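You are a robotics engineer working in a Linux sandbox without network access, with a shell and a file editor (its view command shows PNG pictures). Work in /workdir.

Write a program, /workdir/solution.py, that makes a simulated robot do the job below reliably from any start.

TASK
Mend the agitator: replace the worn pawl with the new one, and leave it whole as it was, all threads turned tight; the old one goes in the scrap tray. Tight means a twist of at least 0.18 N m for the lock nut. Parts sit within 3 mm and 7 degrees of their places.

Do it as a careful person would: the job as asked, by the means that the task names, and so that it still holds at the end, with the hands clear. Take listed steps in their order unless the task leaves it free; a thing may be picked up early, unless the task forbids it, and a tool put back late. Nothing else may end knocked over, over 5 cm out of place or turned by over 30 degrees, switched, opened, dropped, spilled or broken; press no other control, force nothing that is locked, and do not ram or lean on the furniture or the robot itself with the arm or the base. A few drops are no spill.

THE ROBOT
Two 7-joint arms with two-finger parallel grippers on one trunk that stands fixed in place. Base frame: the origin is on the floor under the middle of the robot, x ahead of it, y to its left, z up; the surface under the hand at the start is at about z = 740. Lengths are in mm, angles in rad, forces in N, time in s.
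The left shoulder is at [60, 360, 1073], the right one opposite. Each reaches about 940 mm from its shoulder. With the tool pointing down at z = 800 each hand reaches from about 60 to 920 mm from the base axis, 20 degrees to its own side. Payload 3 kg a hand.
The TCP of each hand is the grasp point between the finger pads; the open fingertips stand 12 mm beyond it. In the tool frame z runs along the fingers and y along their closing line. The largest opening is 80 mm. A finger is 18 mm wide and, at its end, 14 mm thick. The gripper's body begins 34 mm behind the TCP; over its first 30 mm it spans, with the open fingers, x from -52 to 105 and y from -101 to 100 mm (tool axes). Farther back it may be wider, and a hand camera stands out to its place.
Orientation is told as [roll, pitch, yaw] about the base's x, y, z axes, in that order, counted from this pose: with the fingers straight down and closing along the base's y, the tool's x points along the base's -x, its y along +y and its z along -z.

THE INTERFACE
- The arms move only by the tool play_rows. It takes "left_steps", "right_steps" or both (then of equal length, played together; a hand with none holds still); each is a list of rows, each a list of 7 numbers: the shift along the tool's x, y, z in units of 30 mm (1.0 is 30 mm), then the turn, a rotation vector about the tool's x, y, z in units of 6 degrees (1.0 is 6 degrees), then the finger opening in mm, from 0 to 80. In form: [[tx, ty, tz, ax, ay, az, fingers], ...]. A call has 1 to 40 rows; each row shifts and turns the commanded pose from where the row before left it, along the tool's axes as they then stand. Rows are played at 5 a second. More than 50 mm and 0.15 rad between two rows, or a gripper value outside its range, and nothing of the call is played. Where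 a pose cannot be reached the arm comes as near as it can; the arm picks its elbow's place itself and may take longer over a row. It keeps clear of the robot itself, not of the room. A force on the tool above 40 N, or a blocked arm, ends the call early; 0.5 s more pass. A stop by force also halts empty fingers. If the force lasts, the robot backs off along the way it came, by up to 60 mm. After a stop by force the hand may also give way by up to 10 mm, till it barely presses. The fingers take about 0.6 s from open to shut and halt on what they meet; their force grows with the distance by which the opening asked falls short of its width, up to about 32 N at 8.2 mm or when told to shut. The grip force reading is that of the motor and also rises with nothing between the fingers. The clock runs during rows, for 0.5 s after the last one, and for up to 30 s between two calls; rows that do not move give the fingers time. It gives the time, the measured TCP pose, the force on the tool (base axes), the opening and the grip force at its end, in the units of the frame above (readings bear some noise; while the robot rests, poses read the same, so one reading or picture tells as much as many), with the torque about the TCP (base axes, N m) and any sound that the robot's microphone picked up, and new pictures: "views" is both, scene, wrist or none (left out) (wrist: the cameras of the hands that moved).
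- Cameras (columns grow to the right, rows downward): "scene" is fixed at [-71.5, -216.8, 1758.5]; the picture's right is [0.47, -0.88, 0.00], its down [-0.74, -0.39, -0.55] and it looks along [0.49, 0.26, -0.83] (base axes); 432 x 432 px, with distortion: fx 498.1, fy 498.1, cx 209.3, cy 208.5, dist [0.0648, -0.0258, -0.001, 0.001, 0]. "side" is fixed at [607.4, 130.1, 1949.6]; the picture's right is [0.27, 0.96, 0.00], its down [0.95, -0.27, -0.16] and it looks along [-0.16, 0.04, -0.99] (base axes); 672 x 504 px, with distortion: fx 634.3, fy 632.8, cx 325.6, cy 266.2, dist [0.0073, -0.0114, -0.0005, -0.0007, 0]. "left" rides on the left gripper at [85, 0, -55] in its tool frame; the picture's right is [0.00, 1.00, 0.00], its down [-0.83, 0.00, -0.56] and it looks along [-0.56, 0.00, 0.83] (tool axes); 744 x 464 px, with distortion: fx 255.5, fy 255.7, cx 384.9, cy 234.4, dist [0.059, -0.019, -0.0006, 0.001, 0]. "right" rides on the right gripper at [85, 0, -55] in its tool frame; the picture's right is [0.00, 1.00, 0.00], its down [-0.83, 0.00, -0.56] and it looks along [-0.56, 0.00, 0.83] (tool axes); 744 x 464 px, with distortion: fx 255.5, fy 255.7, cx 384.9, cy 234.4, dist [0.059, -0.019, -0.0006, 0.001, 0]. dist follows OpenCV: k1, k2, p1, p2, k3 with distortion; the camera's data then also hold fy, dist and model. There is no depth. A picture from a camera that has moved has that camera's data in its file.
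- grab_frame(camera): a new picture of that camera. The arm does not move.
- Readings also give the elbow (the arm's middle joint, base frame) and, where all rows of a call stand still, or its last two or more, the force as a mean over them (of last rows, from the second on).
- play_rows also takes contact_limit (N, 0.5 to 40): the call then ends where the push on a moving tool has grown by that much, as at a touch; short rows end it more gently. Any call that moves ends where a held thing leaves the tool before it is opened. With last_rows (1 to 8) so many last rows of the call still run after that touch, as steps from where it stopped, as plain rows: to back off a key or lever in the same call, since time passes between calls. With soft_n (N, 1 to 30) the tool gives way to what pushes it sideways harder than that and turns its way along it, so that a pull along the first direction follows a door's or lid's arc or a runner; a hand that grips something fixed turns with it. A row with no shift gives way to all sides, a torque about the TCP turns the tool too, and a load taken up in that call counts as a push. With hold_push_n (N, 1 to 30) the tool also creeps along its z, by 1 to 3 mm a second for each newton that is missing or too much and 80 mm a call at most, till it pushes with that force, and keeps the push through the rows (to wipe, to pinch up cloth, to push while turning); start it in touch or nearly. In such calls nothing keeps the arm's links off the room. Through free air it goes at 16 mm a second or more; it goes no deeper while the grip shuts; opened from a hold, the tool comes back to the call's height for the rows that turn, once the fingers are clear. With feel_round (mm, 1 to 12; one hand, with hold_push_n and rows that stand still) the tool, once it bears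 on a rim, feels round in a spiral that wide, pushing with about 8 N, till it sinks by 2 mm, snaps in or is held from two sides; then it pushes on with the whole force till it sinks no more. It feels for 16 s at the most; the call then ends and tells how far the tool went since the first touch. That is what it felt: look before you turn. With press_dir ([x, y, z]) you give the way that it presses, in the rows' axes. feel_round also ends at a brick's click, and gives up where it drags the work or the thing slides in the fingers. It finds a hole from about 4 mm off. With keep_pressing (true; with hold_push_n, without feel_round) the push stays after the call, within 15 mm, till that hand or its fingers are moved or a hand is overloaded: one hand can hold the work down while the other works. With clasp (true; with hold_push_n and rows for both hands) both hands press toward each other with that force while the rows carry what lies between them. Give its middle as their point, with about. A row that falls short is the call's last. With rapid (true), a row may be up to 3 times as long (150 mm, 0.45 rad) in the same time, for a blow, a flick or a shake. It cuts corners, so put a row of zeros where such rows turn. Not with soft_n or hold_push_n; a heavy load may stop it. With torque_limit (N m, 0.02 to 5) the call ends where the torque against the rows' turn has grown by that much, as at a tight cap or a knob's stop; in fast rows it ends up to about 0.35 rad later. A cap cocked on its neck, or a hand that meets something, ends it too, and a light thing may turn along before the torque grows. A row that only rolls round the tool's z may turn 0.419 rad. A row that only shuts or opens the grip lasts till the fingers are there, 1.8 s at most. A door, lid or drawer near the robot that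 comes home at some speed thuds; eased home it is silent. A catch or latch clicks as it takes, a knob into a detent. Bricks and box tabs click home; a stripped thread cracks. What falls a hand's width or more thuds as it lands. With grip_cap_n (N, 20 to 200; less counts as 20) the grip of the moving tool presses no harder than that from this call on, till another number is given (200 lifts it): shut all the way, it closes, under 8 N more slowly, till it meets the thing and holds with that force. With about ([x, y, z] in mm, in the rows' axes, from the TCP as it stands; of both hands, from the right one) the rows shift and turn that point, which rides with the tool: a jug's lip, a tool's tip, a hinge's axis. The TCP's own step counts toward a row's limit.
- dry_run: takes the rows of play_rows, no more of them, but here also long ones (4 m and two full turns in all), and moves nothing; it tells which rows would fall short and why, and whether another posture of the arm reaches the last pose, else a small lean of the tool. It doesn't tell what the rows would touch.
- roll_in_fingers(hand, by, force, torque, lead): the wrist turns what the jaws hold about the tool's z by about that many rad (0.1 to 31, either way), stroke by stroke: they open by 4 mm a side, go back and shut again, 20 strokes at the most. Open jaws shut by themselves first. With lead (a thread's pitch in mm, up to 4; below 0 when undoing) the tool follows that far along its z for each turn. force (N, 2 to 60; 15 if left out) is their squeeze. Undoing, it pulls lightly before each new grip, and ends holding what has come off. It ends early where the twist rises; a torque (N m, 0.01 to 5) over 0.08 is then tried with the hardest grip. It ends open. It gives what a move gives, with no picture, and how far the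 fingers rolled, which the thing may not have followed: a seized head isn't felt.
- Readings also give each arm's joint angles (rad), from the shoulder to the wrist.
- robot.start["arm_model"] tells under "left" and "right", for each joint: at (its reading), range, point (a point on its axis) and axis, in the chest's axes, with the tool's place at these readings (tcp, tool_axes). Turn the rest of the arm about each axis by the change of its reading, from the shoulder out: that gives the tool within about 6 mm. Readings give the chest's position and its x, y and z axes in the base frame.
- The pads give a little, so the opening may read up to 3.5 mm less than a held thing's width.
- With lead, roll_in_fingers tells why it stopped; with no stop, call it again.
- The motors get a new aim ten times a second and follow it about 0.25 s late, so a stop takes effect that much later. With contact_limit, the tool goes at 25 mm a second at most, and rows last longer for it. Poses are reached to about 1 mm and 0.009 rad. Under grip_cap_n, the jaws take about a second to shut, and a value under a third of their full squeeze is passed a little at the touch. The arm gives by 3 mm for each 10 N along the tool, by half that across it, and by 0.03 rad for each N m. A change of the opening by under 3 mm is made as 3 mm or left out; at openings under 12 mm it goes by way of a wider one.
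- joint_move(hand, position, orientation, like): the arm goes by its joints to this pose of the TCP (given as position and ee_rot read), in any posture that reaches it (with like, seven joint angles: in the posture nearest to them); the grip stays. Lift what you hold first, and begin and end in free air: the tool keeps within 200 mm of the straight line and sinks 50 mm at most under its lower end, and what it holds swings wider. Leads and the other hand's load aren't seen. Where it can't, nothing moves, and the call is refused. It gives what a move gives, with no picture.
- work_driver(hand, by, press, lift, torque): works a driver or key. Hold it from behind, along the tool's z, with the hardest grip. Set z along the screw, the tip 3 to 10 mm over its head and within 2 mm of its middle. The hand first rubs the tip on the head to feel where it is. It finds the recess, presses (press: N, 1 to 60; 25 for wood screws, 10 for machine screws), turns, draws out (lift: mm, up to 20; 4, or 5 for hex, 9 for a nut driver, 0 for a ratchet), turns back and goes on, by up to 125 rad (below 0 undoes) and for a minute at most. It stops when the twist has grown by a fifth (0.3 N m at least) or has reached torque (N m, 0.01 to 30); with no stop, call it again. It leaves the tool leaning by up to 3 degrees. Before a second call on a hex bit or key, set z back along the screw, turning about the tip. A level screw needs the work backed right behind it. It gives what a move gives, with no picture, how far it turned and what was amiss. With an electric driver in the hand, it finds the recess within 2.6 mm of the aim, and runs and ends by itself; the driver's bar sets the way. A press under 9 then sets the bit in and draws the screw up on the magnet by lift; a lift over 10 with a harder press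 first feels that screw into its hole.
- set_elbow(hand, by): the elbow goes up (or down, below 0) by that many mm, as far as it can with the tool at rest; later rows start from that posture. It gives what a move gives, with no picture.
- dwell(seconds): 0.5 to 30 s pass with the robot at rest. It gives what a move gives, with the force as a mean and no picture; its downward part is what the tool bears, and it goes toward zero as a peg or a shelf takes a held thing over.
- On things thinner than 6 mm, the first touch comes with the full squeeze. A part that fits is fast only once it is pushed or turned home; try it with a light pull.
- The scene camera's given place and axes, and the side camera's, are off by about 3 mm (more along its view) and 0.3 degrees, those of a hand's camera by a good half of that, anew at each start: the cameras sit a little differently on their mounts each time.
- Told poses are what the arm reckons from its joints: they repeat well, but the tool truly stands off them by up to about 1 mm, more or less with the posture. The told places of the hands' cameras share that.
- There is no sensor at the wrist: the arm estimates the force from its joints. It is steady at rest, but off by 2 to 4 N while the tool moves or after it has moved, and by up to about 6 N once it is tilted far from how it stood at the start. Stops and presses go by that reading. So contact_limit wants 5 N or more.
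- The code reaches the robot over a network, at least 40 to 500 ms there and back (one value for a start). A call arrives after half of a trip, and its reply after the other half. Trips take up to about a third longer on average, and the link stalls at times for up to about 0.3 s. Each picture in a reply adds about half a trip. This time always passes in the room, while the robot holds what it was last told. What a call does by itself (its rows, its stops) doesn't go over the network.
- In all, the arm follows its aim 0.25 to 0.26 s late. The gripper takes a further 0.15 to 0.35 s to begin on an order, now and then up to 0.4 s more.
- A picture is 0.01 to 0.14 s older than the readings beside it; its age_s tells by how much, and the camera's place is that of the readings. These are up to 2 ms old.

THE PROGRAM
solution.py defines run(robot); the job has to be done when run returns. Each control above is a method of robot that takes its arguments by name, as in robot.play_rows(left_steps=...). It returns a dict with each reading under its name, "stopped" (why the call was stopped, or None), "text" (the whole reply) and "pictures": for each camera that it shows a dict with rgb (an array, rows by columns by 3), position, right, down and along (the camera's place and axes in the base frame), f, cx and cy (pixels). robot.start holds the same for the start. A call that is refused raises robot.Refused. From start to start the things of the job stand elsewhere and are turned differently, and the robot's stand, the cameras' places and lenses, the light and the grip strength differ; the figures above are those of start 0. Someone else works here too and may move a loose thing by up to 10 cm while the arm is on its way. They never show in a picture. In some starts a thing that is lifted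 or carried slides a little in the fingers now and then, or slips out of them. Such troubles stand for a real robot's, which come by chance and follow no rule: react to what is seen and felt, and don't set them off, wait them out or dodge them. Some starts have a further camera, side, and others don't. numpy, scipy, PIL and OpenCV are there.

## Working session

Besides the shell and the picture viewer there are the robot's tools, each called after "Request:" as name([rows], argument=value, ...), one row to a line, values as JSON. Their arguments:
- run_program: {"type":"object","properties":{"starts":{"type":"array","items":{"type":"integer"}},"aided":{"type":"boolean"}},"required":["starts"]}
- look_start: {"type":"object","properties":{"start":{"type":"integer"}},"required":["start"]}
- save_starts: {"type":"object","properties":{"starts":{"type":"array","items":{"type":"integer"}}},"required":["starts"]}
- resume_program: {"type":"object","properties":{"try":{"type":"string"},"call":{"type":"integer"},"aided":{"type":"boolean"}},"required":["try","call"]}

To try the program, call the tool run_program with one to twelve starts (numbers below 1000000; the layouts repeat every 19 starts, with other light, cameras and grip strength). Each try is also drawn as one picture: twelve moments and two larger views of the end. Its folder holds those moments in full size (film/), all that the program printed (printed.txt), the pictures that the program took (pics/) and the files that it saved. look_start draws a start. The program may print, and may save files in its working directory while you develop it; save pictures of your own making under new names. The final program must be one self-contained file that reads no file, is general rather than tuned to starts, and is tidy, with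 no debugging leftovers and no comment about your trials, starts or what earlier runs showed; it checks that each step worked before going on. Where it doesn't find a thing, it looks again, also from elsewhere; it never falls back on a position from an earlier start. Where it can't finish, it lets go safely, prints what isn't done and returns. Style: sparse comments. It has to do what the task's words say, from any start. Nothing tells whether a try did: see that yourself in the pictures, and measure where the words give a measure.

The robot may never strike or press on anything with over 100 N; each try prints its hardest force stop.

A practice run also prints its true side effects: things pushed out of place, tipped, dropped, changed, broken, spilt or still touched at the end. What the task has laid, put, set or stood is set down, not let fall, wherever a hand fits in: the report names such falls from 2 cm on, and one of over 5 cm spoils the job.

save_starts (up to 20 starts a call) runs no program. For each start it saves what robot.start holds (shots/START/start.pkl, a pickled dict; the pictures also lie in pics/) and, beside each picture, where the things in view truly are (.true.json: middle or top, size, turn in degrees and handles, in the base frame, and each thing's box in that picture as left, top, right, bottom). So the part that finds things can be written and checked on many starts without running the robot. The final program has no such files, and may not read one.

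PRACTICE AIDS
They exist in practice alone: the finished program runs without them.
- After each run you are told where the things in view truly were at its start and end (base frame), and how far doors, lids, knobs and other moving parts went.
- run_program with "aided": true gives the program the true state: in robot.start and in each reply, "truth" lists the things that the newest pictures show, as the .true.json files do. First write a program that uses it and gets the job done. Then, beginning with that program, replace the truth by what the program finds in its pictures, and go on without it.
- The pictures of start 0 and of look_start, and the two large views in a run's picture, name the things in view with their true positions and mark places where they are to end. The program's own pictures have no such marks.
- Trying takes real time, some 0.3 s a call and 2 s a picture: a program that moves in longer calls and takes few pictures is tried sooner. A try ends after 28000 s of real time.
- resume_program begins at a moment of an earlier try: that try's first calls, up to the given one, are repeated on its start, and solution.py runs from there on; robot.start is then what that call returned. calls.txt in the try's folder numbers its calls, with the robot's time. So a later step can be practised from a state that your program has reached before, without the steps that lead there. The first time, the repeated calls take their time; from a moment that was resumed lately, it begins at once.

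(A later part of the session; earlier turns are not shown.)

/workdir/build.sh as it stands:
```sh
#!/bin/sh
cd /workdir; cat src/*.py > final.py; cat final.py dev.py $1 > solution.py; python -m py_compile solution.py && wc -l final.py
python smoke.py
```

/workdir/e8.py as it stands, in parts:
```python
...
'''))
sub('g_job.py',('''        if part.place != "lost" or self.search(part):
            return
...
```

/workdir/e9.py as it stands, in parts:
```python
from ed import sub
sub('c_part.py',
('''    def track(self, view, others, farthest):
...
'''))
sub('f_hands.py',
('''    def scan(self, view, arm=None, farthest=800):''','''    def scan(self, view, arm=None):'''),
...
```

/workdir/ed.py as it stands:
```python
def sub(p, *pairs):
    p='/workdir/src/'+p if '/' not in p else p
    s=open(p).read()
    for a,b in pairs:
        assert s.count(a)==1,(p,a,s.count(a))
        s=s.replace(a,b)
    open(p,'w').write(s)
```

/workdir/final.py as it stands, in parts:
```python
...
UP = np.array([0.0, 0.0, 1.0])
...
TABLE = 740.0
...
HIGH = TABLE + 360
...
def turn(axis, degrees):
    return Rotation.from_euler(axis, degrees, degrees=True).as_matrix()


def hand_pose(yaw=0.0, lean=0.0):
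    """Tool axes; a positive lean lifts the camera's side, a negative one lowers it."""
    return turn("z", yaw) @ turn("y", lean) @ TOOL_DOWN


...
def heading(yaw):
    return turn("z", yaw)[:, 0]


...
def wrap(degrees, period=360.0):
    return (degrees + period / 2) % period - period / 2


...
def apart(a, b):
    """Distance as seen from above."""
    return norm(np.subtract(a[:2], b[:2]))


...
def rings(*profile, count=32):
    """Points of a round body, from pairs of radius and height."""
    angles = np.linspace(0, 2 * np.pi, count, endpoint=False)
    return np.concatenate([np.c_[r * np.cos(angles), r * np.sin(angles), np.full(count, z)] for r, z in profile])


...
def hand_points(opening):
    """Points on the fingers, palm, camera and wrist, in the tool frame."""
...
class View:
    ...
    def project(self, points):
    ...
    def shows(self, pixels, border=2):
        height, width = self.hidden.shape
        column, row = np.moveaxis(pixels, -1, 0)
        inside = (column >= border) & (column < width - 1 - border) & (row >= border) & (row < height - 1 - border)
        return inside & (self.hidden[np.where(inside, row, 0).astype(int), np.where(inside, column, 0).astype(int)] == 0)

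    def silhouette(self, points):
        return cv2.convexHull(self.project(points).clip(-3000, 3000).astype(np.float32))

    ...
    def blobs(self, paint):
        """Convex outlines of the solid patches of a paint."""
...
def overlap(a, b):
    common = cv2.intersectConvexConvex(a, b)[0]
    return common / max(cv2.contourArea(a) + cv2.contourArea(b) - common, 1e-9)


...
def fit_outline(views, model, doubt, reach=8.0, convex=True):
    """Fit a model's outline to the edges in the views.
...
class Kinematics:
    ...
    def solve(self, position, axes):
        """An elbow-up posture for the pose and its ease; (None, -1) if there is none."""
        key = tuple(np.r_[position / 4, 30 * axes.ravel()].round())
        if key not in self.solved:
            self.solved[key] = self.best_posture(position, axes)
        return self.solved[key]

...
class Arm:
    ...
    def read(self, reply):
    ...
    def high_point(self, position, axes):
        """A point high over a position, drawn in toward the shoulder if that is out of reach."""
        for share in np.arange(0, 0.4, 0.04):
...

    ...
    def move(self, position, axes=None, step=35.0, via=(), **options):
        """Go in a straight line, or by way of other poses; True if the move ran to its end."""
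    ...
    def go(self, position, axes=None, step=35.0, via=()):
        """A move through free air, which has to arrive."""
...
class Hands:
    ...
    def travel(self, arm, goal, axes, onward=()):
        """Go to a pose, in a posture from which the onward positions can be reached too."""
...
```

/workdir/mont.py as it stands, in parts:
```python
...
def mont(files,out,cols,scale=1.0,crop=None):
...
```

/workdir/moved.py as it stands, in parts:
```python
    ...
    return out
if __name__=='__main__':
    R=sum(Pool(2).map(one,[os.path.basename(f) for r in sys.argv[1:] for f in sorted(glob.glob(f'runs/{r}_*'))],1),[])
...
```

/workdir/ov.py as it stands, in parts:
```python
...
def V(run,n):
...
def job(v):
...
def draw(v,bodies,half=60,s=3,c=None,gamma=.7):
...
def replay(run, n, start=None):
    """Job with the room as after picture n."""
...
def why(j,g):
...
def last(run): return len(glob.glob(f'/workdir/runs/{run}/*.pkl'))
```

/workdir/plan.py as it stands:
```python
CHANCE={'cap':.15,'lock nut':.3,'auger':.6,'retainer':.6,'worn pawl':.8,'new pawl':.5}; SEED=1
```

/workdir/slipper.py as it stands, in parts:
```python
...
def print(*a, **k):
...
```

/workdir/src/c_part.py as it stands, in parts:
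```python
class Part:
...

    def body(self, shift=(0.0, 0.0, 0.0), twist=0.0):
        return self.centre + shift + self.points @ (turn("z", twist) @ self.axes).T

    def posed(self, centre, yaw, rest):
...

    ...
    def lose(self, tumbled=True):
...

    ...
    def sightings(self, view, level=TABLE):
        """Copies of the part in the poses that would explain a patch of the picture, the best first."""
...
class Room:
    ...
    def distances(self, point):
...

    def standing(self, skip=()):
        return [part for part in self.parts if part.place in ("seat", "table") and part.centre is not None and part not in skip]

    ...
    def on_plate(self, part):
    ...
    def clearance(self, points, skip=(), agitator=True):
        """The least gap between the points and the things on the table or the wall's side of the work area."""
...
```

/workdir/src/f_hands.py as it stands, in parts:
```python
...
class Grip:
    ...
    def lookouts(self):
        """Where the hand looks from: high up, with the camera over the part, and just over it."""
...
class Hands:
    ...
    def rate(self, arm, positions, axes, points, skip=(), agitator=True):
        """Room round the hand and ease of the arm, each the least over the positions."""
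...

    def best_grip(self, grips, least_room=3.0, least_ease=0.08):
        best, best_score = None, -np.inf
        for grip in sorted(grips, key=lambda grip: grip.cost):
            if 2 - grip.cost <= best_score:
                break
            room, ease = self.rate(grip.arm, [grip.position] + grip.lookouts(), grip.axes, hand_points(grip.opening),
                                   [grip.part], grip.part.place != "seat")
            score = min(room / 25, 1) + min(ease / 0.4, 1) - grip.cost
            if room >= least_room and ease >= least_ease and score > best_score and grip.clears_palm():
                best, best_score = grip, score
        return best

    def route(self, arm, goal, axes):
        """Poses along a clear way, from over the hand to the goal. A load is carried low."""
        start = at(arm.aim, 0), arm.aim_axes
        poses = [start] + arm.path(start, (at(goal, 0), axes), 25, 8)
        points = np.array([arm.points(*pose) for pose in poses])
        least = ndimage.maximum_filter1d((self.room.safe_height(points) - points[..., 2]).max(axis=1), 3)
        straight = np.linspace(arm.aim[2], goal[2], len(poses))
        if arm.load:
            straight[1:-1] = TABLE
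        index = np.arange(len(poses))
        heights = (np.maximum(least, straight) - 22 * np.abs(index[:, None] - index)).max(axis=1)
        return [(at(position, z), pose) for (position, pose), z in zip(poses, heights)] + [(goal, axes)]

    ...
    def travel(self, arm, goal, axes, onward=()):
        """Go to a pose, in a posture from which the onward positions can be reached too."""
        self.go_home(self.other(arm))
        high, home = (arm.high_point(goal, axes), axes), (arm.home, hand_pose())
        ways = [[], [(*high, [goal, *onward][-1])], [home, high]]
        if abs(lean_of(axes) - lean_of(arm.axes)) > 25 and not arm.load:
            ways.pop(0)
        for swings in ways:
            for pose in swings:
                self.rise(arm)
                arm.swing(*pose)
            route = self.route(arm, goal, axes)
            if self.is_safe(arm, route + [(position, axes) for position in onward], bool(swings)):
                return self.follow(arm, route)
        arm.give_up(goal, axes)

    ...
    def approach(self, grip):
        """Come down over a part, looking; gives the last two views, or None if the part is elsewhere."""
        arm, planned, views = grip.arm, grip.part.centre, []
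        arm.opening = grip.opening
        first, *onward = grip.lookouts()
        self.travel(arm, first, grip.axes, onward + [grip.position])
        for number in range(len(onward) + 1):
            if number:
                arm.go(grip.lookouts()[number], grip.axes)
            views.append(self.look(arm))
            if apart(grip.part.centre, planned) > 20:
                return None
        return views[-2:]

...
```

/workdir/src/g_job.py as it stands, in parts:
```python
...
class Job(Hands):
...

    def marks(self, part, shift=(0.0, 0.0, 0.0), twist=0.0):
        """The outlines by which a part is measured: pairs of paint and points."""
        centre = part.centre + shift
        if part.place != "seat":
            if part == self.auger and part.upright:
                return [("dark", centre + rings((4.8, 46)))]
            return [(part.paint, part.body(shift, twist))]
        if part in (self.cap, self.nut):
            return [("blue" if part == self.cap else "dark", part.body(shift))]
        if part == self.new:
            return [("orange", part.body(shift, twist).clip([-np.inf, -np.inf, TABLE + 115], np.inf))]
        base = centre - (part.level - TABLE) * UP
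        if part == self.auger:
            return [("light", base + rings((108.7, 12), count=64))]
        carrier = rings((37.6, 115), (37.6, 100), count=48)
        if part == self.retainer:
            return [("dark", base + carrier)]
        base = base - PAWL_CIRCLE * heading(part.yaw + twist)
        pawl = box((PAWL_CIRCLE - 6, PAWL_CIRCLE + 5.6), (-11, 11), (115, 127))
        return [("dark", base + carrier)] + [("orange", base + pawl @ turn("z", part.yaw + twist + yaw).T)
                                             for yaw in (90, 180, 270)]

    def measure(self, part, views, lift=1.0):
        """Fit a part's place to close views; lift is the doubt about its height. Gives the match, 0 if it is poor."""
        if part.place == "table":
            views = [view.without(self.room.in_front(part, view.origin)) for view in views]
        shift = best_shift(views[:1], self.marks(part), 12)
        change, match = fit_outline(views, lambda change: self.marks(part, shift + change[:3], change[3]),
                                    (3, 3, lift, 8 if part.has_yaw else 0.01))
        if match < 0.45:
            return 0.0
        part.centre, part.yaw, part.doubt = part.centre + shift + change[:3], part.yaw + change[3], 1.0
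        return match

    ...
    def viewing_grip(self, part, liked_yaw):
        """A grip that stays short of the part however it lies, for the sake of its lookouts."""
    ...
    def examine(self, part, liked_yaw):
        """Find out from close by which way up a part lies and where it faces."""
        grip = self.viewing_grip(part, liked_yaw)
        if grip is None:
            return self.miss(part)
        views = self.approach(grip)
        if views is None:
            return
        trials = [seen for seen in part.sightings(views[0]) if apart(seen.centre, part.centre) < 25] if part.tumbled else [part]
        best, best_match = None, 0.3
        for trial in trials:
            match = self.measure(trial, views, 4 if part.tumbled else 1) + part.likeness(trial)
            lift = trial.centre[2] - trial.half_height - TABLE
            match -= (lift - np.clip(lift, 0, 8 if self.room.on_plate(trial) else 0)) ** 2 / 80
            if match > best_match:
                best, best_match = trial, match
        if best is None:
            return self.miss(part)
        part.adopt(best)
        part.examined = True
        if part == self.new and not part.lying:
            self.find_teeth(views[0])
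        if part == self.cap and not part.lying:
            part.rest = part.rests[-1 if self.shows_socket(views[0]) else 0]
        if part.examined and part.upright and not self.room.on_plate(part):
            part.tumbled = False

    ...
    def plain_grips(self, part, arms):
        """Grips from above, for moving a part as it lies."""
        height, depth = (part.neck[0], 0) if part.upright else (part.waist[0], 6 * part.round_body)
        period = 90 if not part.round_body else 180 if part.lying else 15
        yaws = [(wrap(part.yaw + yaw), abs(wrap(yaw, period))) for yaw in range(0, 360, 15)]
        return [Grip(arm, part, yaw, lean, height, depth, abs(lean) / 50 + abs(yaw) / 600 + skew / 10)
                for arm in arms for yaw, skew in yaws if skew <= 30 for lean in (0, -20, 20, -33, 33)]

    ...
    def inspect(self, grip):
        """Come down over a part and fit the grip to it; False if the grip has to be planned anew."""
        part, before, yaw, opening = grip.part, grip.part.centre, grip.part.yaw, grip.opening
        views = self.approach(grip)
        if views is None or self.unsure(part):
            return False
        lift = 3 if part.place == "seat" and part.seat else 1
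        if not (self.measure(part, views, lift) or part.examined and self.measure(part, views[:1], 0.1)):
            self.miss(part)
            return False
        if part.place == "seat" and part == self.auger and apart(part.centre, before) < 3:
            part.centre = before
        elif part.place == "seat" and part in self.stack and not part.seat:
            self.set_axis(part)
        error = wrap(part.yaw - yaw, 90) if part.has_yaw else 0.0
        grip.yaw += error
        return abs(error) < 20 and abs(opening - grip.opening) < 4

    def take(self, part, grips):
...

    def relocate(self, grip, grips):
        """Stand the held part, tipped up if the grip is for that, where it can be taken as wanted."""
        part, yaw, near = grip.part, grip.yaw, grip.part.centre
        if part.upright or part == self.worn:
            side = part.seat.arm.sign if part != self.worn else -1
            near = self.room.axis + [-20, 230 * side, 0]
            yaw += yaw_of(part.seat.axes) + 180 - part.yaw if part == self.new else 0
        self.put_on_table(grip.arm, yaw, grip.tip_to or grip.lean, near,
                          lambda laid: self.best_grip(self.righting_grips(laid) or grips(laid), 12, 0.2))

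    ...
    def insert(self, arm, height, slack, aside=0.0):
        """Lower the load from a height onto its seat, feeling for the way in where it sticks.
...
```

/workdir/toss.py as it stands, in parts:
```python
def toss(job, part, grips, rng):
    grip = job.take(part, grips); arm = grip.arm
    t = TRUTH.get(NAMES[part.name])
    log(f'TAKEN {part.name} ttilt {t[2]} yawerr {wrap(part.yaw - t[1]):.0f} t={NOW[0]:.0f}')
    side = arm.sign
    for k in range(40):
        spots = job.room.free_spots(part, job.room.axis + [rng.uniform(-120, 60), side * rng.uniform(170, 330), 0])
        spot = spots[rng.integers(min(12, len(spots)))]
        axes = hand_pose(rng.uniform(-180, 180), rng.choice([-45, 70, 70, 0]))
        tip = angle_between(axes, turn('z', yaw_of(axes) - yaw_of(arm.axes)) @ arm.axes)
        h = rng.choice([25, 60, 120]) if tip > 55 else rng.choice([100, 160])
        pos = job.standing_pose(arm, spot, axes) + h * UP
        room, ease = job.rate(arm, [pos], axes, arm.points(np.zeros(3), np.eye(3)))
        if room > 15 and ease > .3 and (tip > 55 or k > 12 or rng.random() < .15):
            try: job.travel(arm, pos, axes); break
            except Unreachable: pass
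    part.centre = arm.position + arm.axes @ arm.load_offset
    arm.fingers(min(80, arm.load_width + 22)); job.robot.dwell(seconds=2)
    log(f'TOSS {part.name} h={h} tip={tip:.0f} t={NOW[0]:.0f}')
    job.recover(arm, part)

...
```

View /workdir/v/a.png

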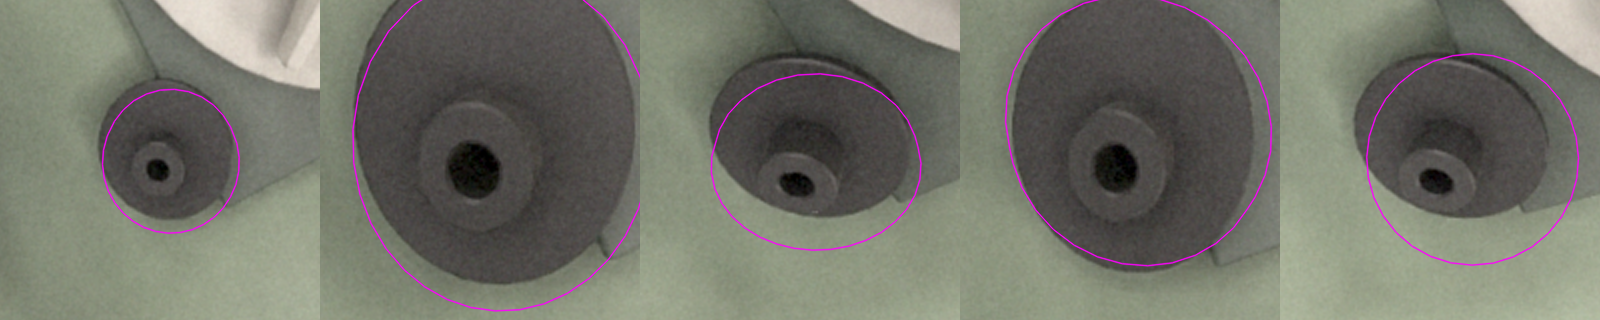

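```bash
cd /workdir && cat > e10.py <<'E'
from ed import sub
sub('c_part.py',
('''    def body(self, shift=(0.0, 0.0, 0.0), twist=0.0):
        return self.centre + shift + self.points @ (turn("z", twist) @ self.axes).T''',
'''    def body(self, shift=(0.0, 0.0, 0.0), twist=0.0, tilt=(0.0, 0.0)):
        return self.centre + shift + self.points @ (turn("xyz", (*tilt, twist)) @ self.axes).T'''))
sub('g_job.py',
('''    def marks(self, part, shift=(0.0, 0.0, 0.0), twist=0.0):''','''    def marks(self, part, shift=(0.0, 0.0, 0.0), twist=0.0, tilt=(0.0, 0.0)):'''),
('''            return [(part.paint, part.body(shift, twist))]
''','''            return [(part.paint, part.body(shift, twist, tilt))]
'''),
('''        change, match = fit_outline(views, lambda change: self.marks(part, shift + change[:3], change[3]),
                                    (3, 3, lift, 8 if part.has_yaw else 0.01))
''','''        tilt = 6 if part.tumbled and self.room.on_plate(part) else 0.01
        change, match = fit_outline(views, lambda change: self.marks(part, shift + change[:3], change[3], change[4:]),
                                    (3, 3, lift, 8 if part.has_yaw else 0.01, tilt, tilt))
'''),
('''for yaw, skew in yaws if skew <= 30 for lean in (0, -20, 20, -33, 33)]''','''for yaw, skew in yaws if skew <= 30 for lean in (0, -20, 20, -33, 33, 45)]'''),
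('''        return abs(error) < 20 and abs(opening - grip.opening) < 4
''','''        return abs(error) < 20 and abs(opening - grip.opening) < 4 and self.rate_grip(grip)[0] > -1
'''))
sub('f_hands.py',
('''    def best_grip(self, grips''','''    def rate_grip(self, grip):
        return self.rate(grip.arm, [grip.position] + grip.lookouts(), grip.axes, hand_points(grip.opening),
                         [grip.part], grip.part.place != "seat")

    def best_grip(self, grips'''),
('''            room, ease = self.rate(grip.arm, [grip.position] + grip.lookouts(), grip.axes, hand_points(grip.opening),
                                   [grip.part], grip.part.place != "seat")
''','''            room, ease = self.rate_grip(grip)
'''),
('''            if apart(grip.part.centre, planned) > 20:
''','''            if apart(grip.part.centre, planned) > 20 or self.rate_grip(grip)[0] < 1:
'''),
('''        if arm.load:
            straight[1:-1] = TABLE
''','''        if arm.load:
            straight[0 if arm.aim[2] > HIGH - 5 else 1:-1] = TABLE
'''),
('''        ways = [[], [(*high, [goal, *onward][-1])], [home, high]]
''','''        ways = [[], [(*high, [goal, *onward][-1])], [home, high]]
        if arm.load and apart(arm.aim, self.room.axis) > apart(goal, self.room.axis):
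            ways.insert(1, [(arm.high_point(arm.aim, axes), axes, goal)])
'''))
E
python e10.py && ./build.sh && cat > t4.py <<'E'
from ov import *
import time
j=replay('027_start12',34,12); p=j.retainer; p.tumbled=True; p.place='table'
vs=[V('027_start12',n) for n in (33,34)]
for s in p.sightings(vs[0]):
    m=j.measure(s,vs,4); print(s.centre,np.degrees(np.arccos(s.rest[2,2])).round(),round(m,2))
run='027_start8'; n=last(run); j=replay(run,n,8); p=j.new; print(p.place,p.centre,p.yaw)
p.centre=np.array([854,66,748.5]); p.yaw=-144; p.place='table'
g=j.viewing_grip(p,0); print(g and (g.arm.side,g.yaw,g.lean,g.depth))
g=j.best_grip(j.plain_grips(p,j.arms)); print(g and (g.arm.side,g.yaw,g.lean))
for g in j.plain_grips(p,j.arms):
    if g.cost<1.3 and g.arm.chain.solve(g.position,g.axes)[1]>0.05 and abs(wrap(g.yaw-p.yaw,90))<1: why(j,g)
E
python t4.py; grep -n 'new pawl' runs/027_start8/log.txt | tail -8 | cut -c1-170
```

```text
1623 final.py
smoke ok, first call joint_move
[478.46 231.96 754.73] 140.0 0.0
[480.53 234.92 741.36] 180.0 0.93
[479.93 237.88 755.82] 0.0 0.89
table [855.48  65.03 748.5 ] 210
('left', -160, 20, np.float64(57.50000000000001))
None
left -144 45 hand -6(o7 [ -19. -101.  -34.]) ease 0.19 fore 22(o6 b1) | hand 62(o10 [  19. -101.  -34.]) ease 0.64 fore 120(o11 b0) | hand 5(o7 [ -19. -101.  -34.]) ease 0.33 fore 54(o7 b1)
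left -54 -20 hand -26(o8 [110.  20. -72.]) ease 0.08 fore -1(o12 b0) | hand 23(o11 [110.  20. -72.]) ease 0.42 fore 51(o12 b0) | hand -8(o9 [110.  20. -72.]) ease 0.26 fore -1(o12 b0)
left -54 -33 hand -37(o7 [110. -20. -72.]) ease 0.42 fore -21(o12 b8) | hand 4(o11 [110.  20. -72.]) ease 0.78 fore 26(o12 b0) | hand -29(o8 [110.  20. -72.]) ease 0.51 fore -21(o12 b8)
384:* examine False tumbled False pic 58 new pawl table [859.2  67.4 748.5] yaw 220 tilt 0 ERR [5.2 1.4 0.5] 4 ttilt 0 (3.3cpu)
398:* measure pics [60, 61] match 0.80 new pawl table [854.9  65.5 749.3] yaw 216 tilt 0 ERR [ 0.9 -0.5  1.3] -0 ttilt 0 (0.0cpu)
399:* measure pics [60] match 0.86 new pawl table [855.5  64.9 749.3] yaw 216 tilt 0 ERR [ 1.5 -1.1  1.3] 0 ttilt 0 (0.0cpu)
400:* find_teeth True pic 60 new pawl table [855.5  64.9 749.3] yaw -144 tilt 0 ERR [ 1.5 -1.1  1.3] 0 ttilt 0 (0.0cpu)
401:* examine True tumbled False pic 61 new pawl table [855.5  64.9 749.3] yaw -144 tilt 0 ERR [ 1.5 -1.1  1.3] 0 ttilt 0 (5.1cpu)
402:!! fit_new Failed the new pawl could not be gripped
403:PRINT Stopped: the new pawl could not be gripped.
404:PRINT Not done: fit the new pawl; refit the retainer; refit the auger; refit the lock nut; refit the cap.
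```

```bash
cd /workdir && cat > e11.py <<'E'
from ed import sub
sub('g_job.py',
('''            if grip is None:
                break
            try:
''','''            if grip is None:
                if part == self.auger and not part.upright and not part.lying and self.push_over(part):
                    continue
                break
            try:
'''),
('''    def relocate(self, grip, grips):''','''    def push_over(self, part):
        """Lay a part that stands on its head, too wide to be gripped, on its side; False if there is no room."""
        ways = []
        for yaw in range(-180, 180, 30):
            fallen = part.posed(part.centre + 75 * heading(yaw), yaw, part.rests[1])
            fallen.centre[2] = TABLE + fallen.half_height
            ends = [part.top + along * heading(yaw) for along in (-70, 10)]
            for arm in self.arms:
                for axes in (hand_pose(yaw), hand_pose(yaw + 180)):
                    room, ease = self.rate(arm, ends, axes, hand_points(0), [part])
                    if room > 10 and ease > 0.15:
                        space = min(self.room.clearance(fallen.body(), [part]), self.room.to_edge(fallen.centre) - 100, 80)
                        ways.append((space + 40 * min(ease, 0.5), arm, ends, axes))
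        if not ways:
            return False
        _, arm, (start, end), axes = max(ways, key=lambda way: way[0])
        with suppress(Unreachable):
            arm.opening = 0.0
            self.travel(arm, start + 50 * UP, axes, [start, end])
            arm.go(start, step=8)
            arm.move(end, step=4, contact_limit=10)
            arm.move(arm.aim + 50 * UP, step=15)
        part.lose()
        return True

    def relocate(self, grip, grips):'''))
sub('c_part.py',
('''    def standing(self, skip=()):''','''    def to_edge(self, point):
        return self.from_edge.flat[self.distances(point).argmin()]

    def standing(self, skip=()):'''))
E
python e11.py && python - <<'E'
s=open('toss.py').read()
s=s.replace("rng.choice([-45, 70, 70, 0])","rng.choice([-45, 70, 70, 0] if part.name != 'auger' else [70, 85, 85])")
s=s.replace("h = rng.choice([25, 60, 120]) if tip > 55","h = rng.choice([25, 60, 100]) if tip > 55")
open('toss.py','w').write(s)
E
echo "PLAN={'auger':3,'retainer':2}; SEED=2" > plan.py; ./build.sh "toss.py plan.py"
```

```text
1653 final.py
smoke ok, first call joint_move
```

Request:
run_program(starts=[0,2,3,8,9,10,12,16], aided=true)

```text
start 0: the program ran to its end; ended at 503 s after 220 calls; force stops 0; side effects: none; picture: runs/028_start0/film.png
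truly, at the start (base frame, mm): new pawl middle [352.0, -161.0, 748.0], turned -77.0 degrees; agitator auger middle [460.0, 110.0, 883.0], turned -90.0 degrees; softener cap middle [460.0, 110.0, 952.0], turned -90.0 degrees; scrap tray top [649.0, -118.0, 744.0], turned -112.0 degrees; scrap tray middle [649.0, -118.0, 754.0], turned -112.0 degrees
truly, at the end (base frame, mm): new pawl middle [352.0, -161.0, 748.0], turned -77.0 degrees; ratchet pawl middle [460.0, 84.0, 858.0], turned -90.0 degrees; ratchet pawl middle [486.0, 110.0, 858.0], turned 0.0 degrees; ratchet pawl middle [460.0, 136.0, 858.0], turned 90.0 degrees; pawl retainer middle [481.0, 569.0, 750.0], turned 26.0 degrees; agitator auger middle [380.0, 455.0, 786.0], turned -71.0 degrees; lock nut middle [479.0, 448.0, 748.0], turned -149.0 degrees; softener cap middle [481.0, 330.0, 770.0], turned -90.0 degrees; worn pawl middle [434.0, 110.0, 858.0], turned -180.0 degrees; scrap tray top [649.0, -118.0, 744.0], turned -112.0 degrees; leaflet middle [740.0, 348.0, 873.0], turned -98.0 degrees

start 2: the program ran to its end; ended at 661 s after 319 calls; force stops 6, the hardest at 52 N; side effects: ag auger is still touched; ag retainer is still touched; picture: runs/028_start2/film.png
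truly, at the start (base frame, mm): new pawl middle [460.0, 172.0, 748.0], turned -27.0 degrees; agitator auger middle [660.0, 260.0, 883.0], turned -90.0 degrees; softener cap middle [660.0, 260.0, 952.0], turned -90.0 degrees; scrap tray top [684.0, 23.0, 744.0], turned -17.0 degrees; scrap tray middle [684.0, 23.0, 754.0], turned -17.0 degrees
truly, at the end (base frame, mm): new pawl middle [460.0, 172.0, 748.0], turned -27.0 degrees; ratchet pawl middle [660.0, 234.0, 858.0], turned -90.0 degrees; ratchet pawl middle [686.0, 260.0, 858.0], turned 0.0 degrees; ratchet pawl middle [660.0, 286.0, 858.0], turned 90.0 degrees; pawl retainer middle [586.0, 608.0, 803.0], turned -75.0 degrees; agitator auger middle [555.0, 665.0, 783.0], turned -172.0 degrees; lock nut middle [541.0, 450.0, 748.0], turned -120.0 degrees; softener cap middle [630.0, 480.0, 770.0], turned -90.0 degrees; worn pawl middle [634.0, 260.0, 858.0], turned -180.0 degrees; scrap tray top [684.0, 23.0, 744.0], turned -17.0 degrees; leaflet middle [879.0, 693.0, 873.0], turned -100.0 degrees; agitator base middle [660.0, 260.0, 847.0], turned -90.0 degrees
CRASH  no free place for the {arm.load.name}")
<run_path>.Failed: there is no free place for the retainer

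start 3: the program ran to its end; ended at 1261 s after 696 calls; force stops 0; side effects: none; picture: runs/028_start3/film.png
truly, at the start (base frame, mm): new pawl middle [575.0, 1.0, 748.0], turned 112.0 degrees; agitator auger middle [560.0, 160.0, 883.0], turned -90.0 degrees; softener cap middle [560.0, 160.0, 952.0], turned -90.0 degrees; scrap tray top [503.0, -96.0, 744.0], turned -84.0 degrees; scrap tray middle [503.0, -96.0, 754.0], turned -84.0 degrees
truly, at the end (base frame, mm): new pawl middle [575.0, 1.0, 748.0], turned 112.0 degrees; ratchet pawl middle [560.0, 134.0, 858.0], turned -90.0 degrees; ratchet pawl middle [586.0, 160.0, 858.0], turned 0.0 degrees; pawl retainer middle [570.0, 600.0, 750.0], turned -163.0 degrees; agitator auger middle [659.0, 648.0, 785.0], turned 153.0 degrees; lock nut middle [509.0, 510.0, 748.0], turned -121.0 degrees; softener cap middle [541.0, 390.0, 770.0], turned -90.0 degrees; scrap tray top [503.0, -96.0, 744.0], turned -84.0 degrees; leaflet middle [792.0, 557.0, 873.0], turned -103.0 degrees; agitator base middle [560.0, 160.0, 847.0], turned -90.0 degrees

start 8: the program ran to its end; ended at 1183 s after 581 calls; force stops 0; side effects: none; picture: runs/028_start8/film.png
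truly, at the start (base frame, mm): new pawl middle [820.0, 2.0, 748.0], turned -148.0 degrees; agitator auger middle [760.0, 210.0, 883.0], turned -90.0 degrees; softener cap middle [760.0, 210.0, 952.0], turned -90.0 degrees; scrap tray top [706.0, -110.0, 744.0], turned -147.0 degrees
truly, at the end (base frame, mm): new pawl middle [820.0, 2.0, 748.0], turned -148.0 degrees; ratchet pawl middle [760.0, 184.0, 858.0], turned -90.0 degrees; ratchet pawl middle [786.0, 210.0, 858.0], turned 0.0 degrees; ratchet pawl middle [760.0, 236.0, 858.0], turned 90.0 degrees; pawl retainer middle [690.0, 660.0, 754.0], turned 37.0 degrees; agitator auger middle [709.0, 475.0, 783.0], turned 82.0 degrees; lock nut middle [809.0, 480.0, 748.0], turned -123.0 degrees; softener cap middle [728.0, 406.0, 770.0], turned -88.0 degrees; worn pawl middle [734.0, 210.0, 858.0], turned -180.0 degrees; scrap tray top [706.0, -110.0, 744.0], turned -147.0 degrees
Trying again: the auger slipped out of the fingers.

start 9: the program ran to its end; ended at 1666 s after 821 calls; force stops 3, the hardest at 49 N; side effects: ag auger on the floor; picture: runs/028_start9/film.png
truly, at the start (base frame, mm): new pawl middle [525.0, -64.0, 748.0], turned 104.0 degrees; agitator auger middle [610.0, 160.0, 883.0], turned -90.0 degrees; softener cap middle [610.0, 160.0, 952.0], turned -90.0 degrees; scrap tray top [684.0, -19.0, 744.0], turned -180.0 degrees; agitator base middle [610.0, 160.0, 847.0], turned -90.0 degrees; scrap tray middle [684.0, -19.0, 754.0], turned -180.0 degrees
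truly, at the end (base frame, mm): new pawl middle [525.0, -64.0, 748.0], turned 104.0 degrees; ratchet pawl middle [610.0, 134.0, 858.0], turned -90.0 degrees; ratchet pawl middle [636.0, 160.0, 858.0], turned 0.0 degrees; ratchet pawl middle [610.0, 186.0, 858.0], turned 90.0 degrees; pawl retainer middle [571.0, 509.0, 750.0], turned -172.0 degrees; agitator auger middle [473.0, 723.0, 44.0], turned -87.0 degrees; lock nut middle [661.0, 361.0, 748.0], turned -61.0 degrees; softener cap middle [570.0, 388.0, 770.0], turned -90.0 degrees; worn pawl middle [584.0, 160.0, 858.0], turned 180.0 degrees; scrap tray top [684.0, -19.0, 744.0], turned -180.0 degrees; leaflet middle [830.0, 579.0, 873.0], turned -78.0 degrees; agitator base middle [610.0, 160.0, 847.0], turned -90.0 degrees

start 10: the program ran to its end; ended at 1164 s after 753 calls; force stops 0; side effects: none; picture: runs/028_start10/film.png
truly, at the start (base frame, mm): new pawl middle [573.0, -141.0, 748.0], turned -61.0 degrees; agitator auger middle [760.0, 110.0, 883.0], turned -90.0 degrees; softener cap middle [760.0, 110.0, 952.0], turned -90.0 degrees; scrap tray top [823.0, -106.0, 744.0], turned 166.0 degrees
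truly, at the end (base frame, mm): new pawl middle [573.0, -141.0, 748.0], turned -61.0 degrees; ratchet pawl middle [760.0, 84.0, 858.0], turned -90.0 degrees; ratchet pawl middle [786.0, 110.0, 858.0], turned 0.0 degrees; ratchet pawl middle [760.0, 136.0, 858.0], turned 90.0 degrees; pawl retainer middle [691.0, 480.0, 750.0], turned -175.0 degrees; agitator auger middle [660.0, 351.0, 784.0], turned -173.0 degrees; lock nut middle [603.0, 358.0, 748.0], turned -140.0 degrees; softener cap middle [725.0, 326.0, 770.0], turned -89.0 degrees; worn pawl middle [734.0, 110.0, 858.0], turned 180.0 degrees; scrap tray top [823.0, -106.0, 744.0], turned 166.0 degrees; leaflet middle [1018.0, 493.0, 873.0], turned -77.0 degrees; agitator base middle [760.0, 110.0, 847.0], turned -90.0 degrees

start 12: the program ran to its end; ended at 1306 s after 729 calls; force stops 11, the hardest at 46 N; side effects: none; picture: runs/028_start12/film.png
truly, at the start (base frame, mm): new pawl middle [400.0, 72.0, 748.0], turned -169.0 degrees; agitator auger middle [560.0, 110.0, 883.0], turned -90.0 degrees; softener cap middle [560.0, 110.0, 952.0], turned -90.0 degrees; scrap tray top [561.0, -195.0, 744.0], turned -99.0 degrees; scrap tray middle [561.0, -195.0, 754.0], turned -99.0 degrees; agitator base middle [560.0, 110.0, 847.0], turned -90.0 degrees
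truly, at the end (base frame, mm): new pawl middle [400.0, 72.0, 748.0], turned -169.0 degrees; ratchet pawl middle [560.0, 84.0, 858.0], turned -90.0 degrees; ratchet pawl middle [586.0, 110.0, 858.0], turned 0.0 degrees; ratchet pawl middle [560.0, 136.0, 858.0], turned 90.0 degrees; pawl retainer middle [480.0, 510.0, 750.0], turned 121.0 degrees; agitator auger middle [422.0, 687.0, 786.0], turned -128.0 degrees; lock nut middle [570.0, 450.0, 748.0], turned -60.0 degrees; softener cap middle [539.0, 331.0, 770.0], turned -90.0 degrees; worn pawl middle [534.0, 110.0, 858.0], turned -180.0 degrees; scrap tray top [561.0, -195.0, 744.0], turned -99.0 degrees; leaflet middle [814.0, 522.0, 873.0], turned -105.0 degrees; agitator base middle [560.0, 110.0, 847.0], turned -90.0 degrees

start 16: the program ran to its end; ended at 929 s after 495 calls; force stops 1, the hardest at 40 N; side effects: none; picture: runs/028_start16/film.png
truly, at the start (base frame, mm): new pawl middle [423.0, -5.0, 748.0], turned 131.0 degrees; agitator auger middle [510.0, 160.0, 883.0], turned -90.0 degrees; softener cap middle [510.0, 160.0, 952.0], turned -90.0 degrees; scrap tray top [479.0, -151.0, 744.0], turned -11.0 degrees; agitator base middle [510.0, 160.0, 847.0], turned -90.0 degrees
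truly, at the end (base frame, mm): new pawl middle [423.0, -5.0, 748.0], turned 131.0 degrees; ratchet pawl middle [536.0, 160.0, 858.0], turned 0.0 degrees; ratchet pawl middle [510.0, 186.0, 858.0], turned 90.0 degrees; pawl retainer middle [460.0, 730.0, 750.0], turned 153.0 degrees; agitator auger middle [405.0, 666.0, 784.0], turned -115.0 degrees; lock nut middle [540.0, 569.0, 748.0], turned -94.0 degrees; softener cap middle [480.0, 389.0, 770.0], turned -90.0 degrees; scrap tray top [479.0, -151.0, 744.0], turned -11.0 degrees
```

```bash
cd /workdir && python tossum.py 028 | cut -c1-900
```

```text
028_start0  | auger: 180 GAVEUP auger: the auger could not be gripped truth [-80.6 344.6  46. ] ttilt 180 t=339 OK  | retainer: 0 OK  | retainer: 0 OK
028_start10  | auger: MISS@21(t123) MISS@25(t123) MISS@34(t123) notfound nogrip nogrip MISS@53(t123) notfound GAVEUP auger: the auger could not be found truth [-94.2 296.8  44. ] ttilt 123 t=523 > OK  | retainer: 180 > ?@81 180 > ?@88 180 > ?@95 140 > 0 OK  | retainer: 180 U > ?@114 WRONG180/97@117 > ?@121 WRONG180/97@124 > ?@128 180 > ?@135 180 > ?@142 140 > 0 OK
028_start12  | auger: MISS@21(t122) MISS@25(t122) MISS@30(t122) 117 > MISS@42(t41) MISS@46(t41) MISS@54(t41) MISS@62(t41) MISS@76(t41) notfound nogrip nogrip notfound GAVEUP auger: the auger could not be found truth [-83.7 460.7  62. ] ttilt 41 t=840 OK  | retainer: MISS@110(t140) FORCE 140 FORCE FORCE > MISS@124(t141) FORCE WRONG180/141@129 FORCE FORCE FORCE FORCE U FORCE U > ?@137 140 > ?@144 0 FORCE FORCE OK  | retainer: 0 OK
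028_start16  | auger: MISS@22(t117) MISS@26(t117) notfound nogrip nogrip MISS@48(t117) notfound GAVEUP auger: the auger could not be found truth [-30.1 344.4  42. ] ttilt 117 t=609 FORCE U OK  | retainer: 0 OK  | retainer: notfound nogrip nogrip notfound GAVEUP retainer: the retainer could not be found truth [-50.4 569.5  10. ] ttilt 180 t=926
028_start2  | auger: MISS@21(t119) MISS@25(t119) notfound nogrip nogrip MISS@52(t119) notfound GAVEUP auger: the auger could not be found truth [-106.9  287.    43. ] ttilt 119 t=624 FORCE U FORCE U FORCE U FORCE U FORCE U FORCE U Traceback (most recent call last):
028_start3  | auger: MISS@21(t123) MISS@25(t123) notfound nogrip nogrip notfound GAVEUP auger: the auger could not be found truth [ 25.1 460.5  45. ] ttilt 123 t=593 OK  | retainer: WRONG180/0@60 > ?@64 140 140 > ?@77 0 OK  | retainer: WRONG180/0@86 > ?@90 WRONG180/97@93 > ?@97 180 > ?@104 WRONG180/97@107 > ?@111 180 > ?@118 180 > ?@125 140 > ?@132 0 OK
028_start8  | auger: 117 slip MISS@27(t121) MISS@31(t121) MISS@40(t121) notfound nogrip nogrip notfound GAVEUP auger: the auger could not be found truth [-98.6 281.3  44. ] ttilt 121 t=660 nogrip OK  | retainer: WRONG180/0@75 > ?@79 140 > 140 140 MISS@103(t140) MISS@107(t140) notfound nogrip nogrip notfound GAVEUP retainer: the retainer could not be found truth [-70.7 450.5  14. ] ttilt 140 t=1179
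028_start9  | auger: MISS@25(t122) MISS@29(t122) notfound nogrip nogrip MISS@58(t122) MISS@72(t122) notfound GAVEUP auger: the auger could not be found truth [-100.   380.7   45. ] ttilt 122 t=822 FORCE U FORCE FORCE OK  | retainer: 180 > ?@99 WRONG180/97@102 > ?@106 WRONG180/97@109 > ?@113 180 > ?@120 180 > ?@127 180 > ?@134 WRONG180/97@137 > ?@141 140 > 0 OK  | retainer: WRONG180/0@158 > ?@162 140 > 0 OK
```

```bash
cd /workdir && grep -h 'measure.*auger table' runs/028_start{10,2,3}/log.txt | cut -c1-150 | sed -n '2,9p'; python - <<'E'
from ov import *
ims=[]
for run,ns in (('028_start10',(19,20,21)),('028_start2',(19,20,21)),('028_start16',(20,21,22))):
  for n in ns:
    v=V(run,n); j=job(v); t=v.d['truth']['agitator auger']; p=j.auger; p.tumbled=True
    S=[s for s in p.sightings(v) if apart(s.centre,t[0])<40]
    im=v.rgb[:,:,::-1].copy()
    for s in S[:1]: cv2.polylines(im,[v.silhouette(s.body()).astype(np.int32)],True,(255,0,255),1)
    for o in v.blobs('white'):
        if cv2.contourArea(o)>1500: cv2.polylines(im,[o.astype(np.int32)],True,(0,255,255),1)
    ims.append(im)
mont(ims,'v/a.png',3,.6)
E
```

```text
* measure pics [20, 21] match 0.19 auger table [679.3 413.9 783.6] yaw 350 tilt 117 ERR [13.3  6.9 -0.4] 144 ttilt 123 (0.0cpu)
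* measure pics [20, 21] match 0.03 auger table [671.8 416.3 786. ] yaw 310 tilt 0 ERR [5.8 9.3 2. ] 104 ttilt 123 (0.0cpu)
* measure pics [24, 25] match 0.18 auger table [667.  412.1 783.6] yaw 300 tilt 117 ERR [ 1.   5.1 -0.4] 94 ttilt 123 (0.0cpu)
* measure pics [24, 25] match 0.00 auger table [661.8 418.4 786. ] yaw 300 tilt 0 ERR [-4.2 11.4  2. ] 94 ttilt 123 (0.0cpu)
* measure pics [33, 34] match 0.00 auger table [661.8 410.3 786. ] yaw 300 tilt 0 ERR [-4.2  3.3  2. ] 94 ttilt 123 (0.0cpu)
* measure pics [33, 34] match 0.16 auger table [656.5 407.5 786. ] yaw 300 tilt 180 ERR [-9.5  0.5  2. ] 94 ttilt 123 (0.0cpu)
* measure pics [16, 17] match 1.00 auger table [600.4 629.8 785.5] yaw 18 tilt 0 ERR [ 0.4  0.8 -0.5] 108 ttilt 0 (0.0cpu)
* measure pics [20, 21] match 0.38 auger table [564.7 554.7 783.6] yaw 0 tilt 117 ERR [11.7  6.7  0.6] -171 ttilt 119 (0.0cpu)
```

View /workdir/v/a.png

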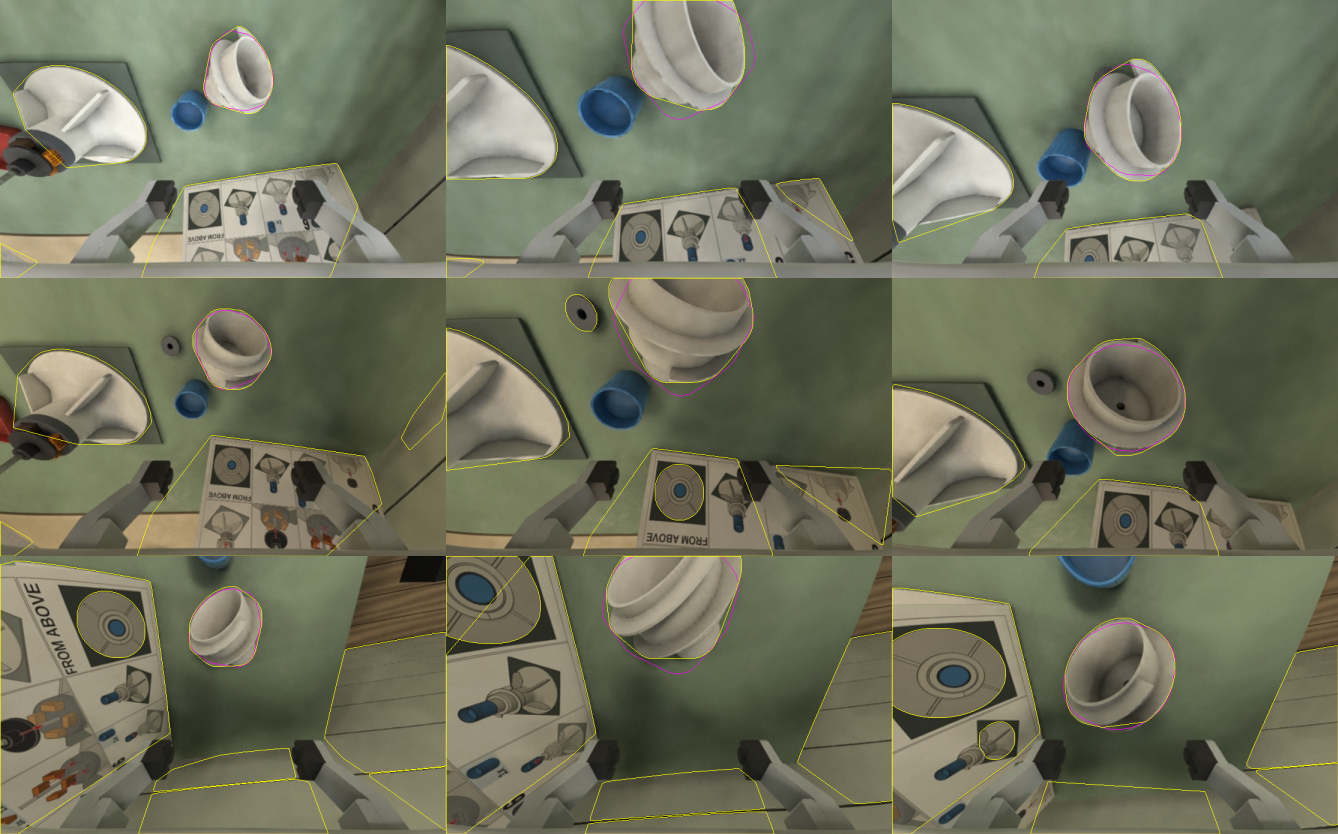

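```bash
cd /workdir && cat > t5.py <<'E'
from ov import *
from scipy import optimize
cases=[('028_start10',19),('028_start10',23),('028_start2',19),('028_start2',23),('028_start16',20),('028_start16',24),('028_start12',19),('028_start12',23),('028_start3',19),('028_start3',23),('028_start8',25),('028_start8',29),('028_start9',23),('028_start9',27),('028_start0',19)]
def patch(v,p):
    mine=v.silhouette(p.body())
    return max(v.blobs(p.paint),key=lambda o:overlap(o,mine),default=None)
def fit(p,vs):
    pairs=[(v,patch(v,p)) for v in vs if v.shows(v.project(p.body()),6).all()]
    if not pairs: return 0,0
    f=lambda c:-np.mean([overlap(o,v.silhouette(p.body((c[0],c[1],0),c[2]))) for v,o in pairs])
    r=optimize.minimize(f,np.zeros(3),method='Nelder-Mead',options=dict(initial_simplex=np.r_[np.zeros((1,3)),np.diag([6,6,15.])],xatol=.3,fatol=1e-3))
    p.centre=p.centre+[r.x[0],r.x[1],0]; p.yaw+=r.x[2]; return -r.fun,len(pairs)
ims=[]
if __name__=='__main__':
  for run,n in cases:
    vs=[V(run,k) for k in (n,n+1,n+2)]; j=job(vs[0]); t=vs[2].d['truth']['agitator auger']; p=j.auger; p.tumbled=True
    S=[s for s in p.sightings(vs[0]) if apart(s.centre,t[0])<40]; out=[]
    for s in S: m,k=fit(s,vs); out.append((m,k,s))
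    out.sort(key=lambda x:-x[0])
    print(run[4:],n,t[2],[(round(m,3),k,round(np.degrees(np.arccos(s.rest[2,2]))),(s.centre-t[0]).round().tolist(),round(s.yaw)) for m,k,s in out[:2]])
    if out: s=out[0][2]; ims.append(draw(vs[2],[s.body(),s.centre+rings((42,-46))@s.axes.T,s.centre+rings((28,40))@s.axes.T],half=125,s=1))
  mont(ims,'v/a.png',5,1)
E
python t5.py
```

```text
start10 19 123 [(np.float64(0.935), 2, 117, [-3.0, 1.0, -0.0], 306), (np.float64(0.831), 2, 0, [-4.0, 9.0, 2.0], 300)]
start10 23 123 [(np.float64(0.93), 2, 117, [0.0, 0.0, -0.0], 306), (np.float64(0.807), 2, 0, [1.0, 11.0, 2.0], 295)]
start2 19 119 [(np.float64(0.922), 2, 117, [-1.0, 4.0, 1.0], 349), (np.float64(0.864), 2, 180, [-12.0, 5.0, 3.0], 357)]
start2 23 119 [(np.float64(0.926), 2, 117, [-1.0, 1.0, 1.0], 340), (np.float64(0.819), 2, 0, [-4.0, 11.0, 3.0], 361)]
start16 20 117 [(np.float64(0.942), 2, 117, [0.0, -0.0, 2.0], 109), (np.float64(0.826), 2, 180, [2.0, -9.0, 4.0], 128)]
start16 24 117 [(np.float64(0.943), 2, 117, [0.0, 0.0, 2.0], 109), (np.float64(0.84), 2, 0, [5.0, -6.0, 4.0], 111)]
start12 19 122 [(np.float64(0.929), 2, 117, [-0.0, -2.0, -1.0], 53), (np.float64(0.825), 2, 0, [-1.0, -10.0, 1.0], 52)]
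start12 23 122 [(np.float64(0.919), 2, 117, [1.0, -3.0, -1.0], 54), (np.float64(0.862), 2, 180, [-3.0, -13.0, 1.0], 51)]
start3 19 123 [(np.float64(0.948), 2, 117, [-1.0, 0.0, -1.0], 265), (np.float64(0.809), 2, 0, [0.0, 10.0, 1.0], 265)]
start3 23 123 [(np.float64(0.945), 2, 117, [-1.0, 0.0, -1.0], 266), (np.float64(0.81), 2, 0, [-0.0, 11.0, 1.0], 274)]
start8 25 121 [(np.float64(0.923), 2, 117, [0.0, -2.0, -0.0], 127), (np.float64(0.813), 2, 0, [9.0, -7.0, 2.0], 125)]
start8 29 121 [(np.float64(0.927), 2, 117, [-0.0, -2.0, -0.0], 124), (np.float64(0.834), 2, 0, [5.0, -7.0, 2.0], 137)]
start9 23 122 [(np.float64(0.924), 2, 117, [-0.0, -0.0, -1.0], 123), (np.float64(0.815), 2, 0, [9.0, -5.0, 1.0], 137)]
start9 27 122 [(np.float64(0.925), 2, 117, [1.0, -1.0, -1.0], 122), (np.float64(0.83), 2, 0, [8.0, -6.0, 1.0], 267)]
start0 19 180 [(np.float64(0.946), 2, 180, [-2.0, -1.0, 0.0], 106), (np.float64(0.691), 3, 117, [-0.0, -2.0, -2.0], 4)]
```

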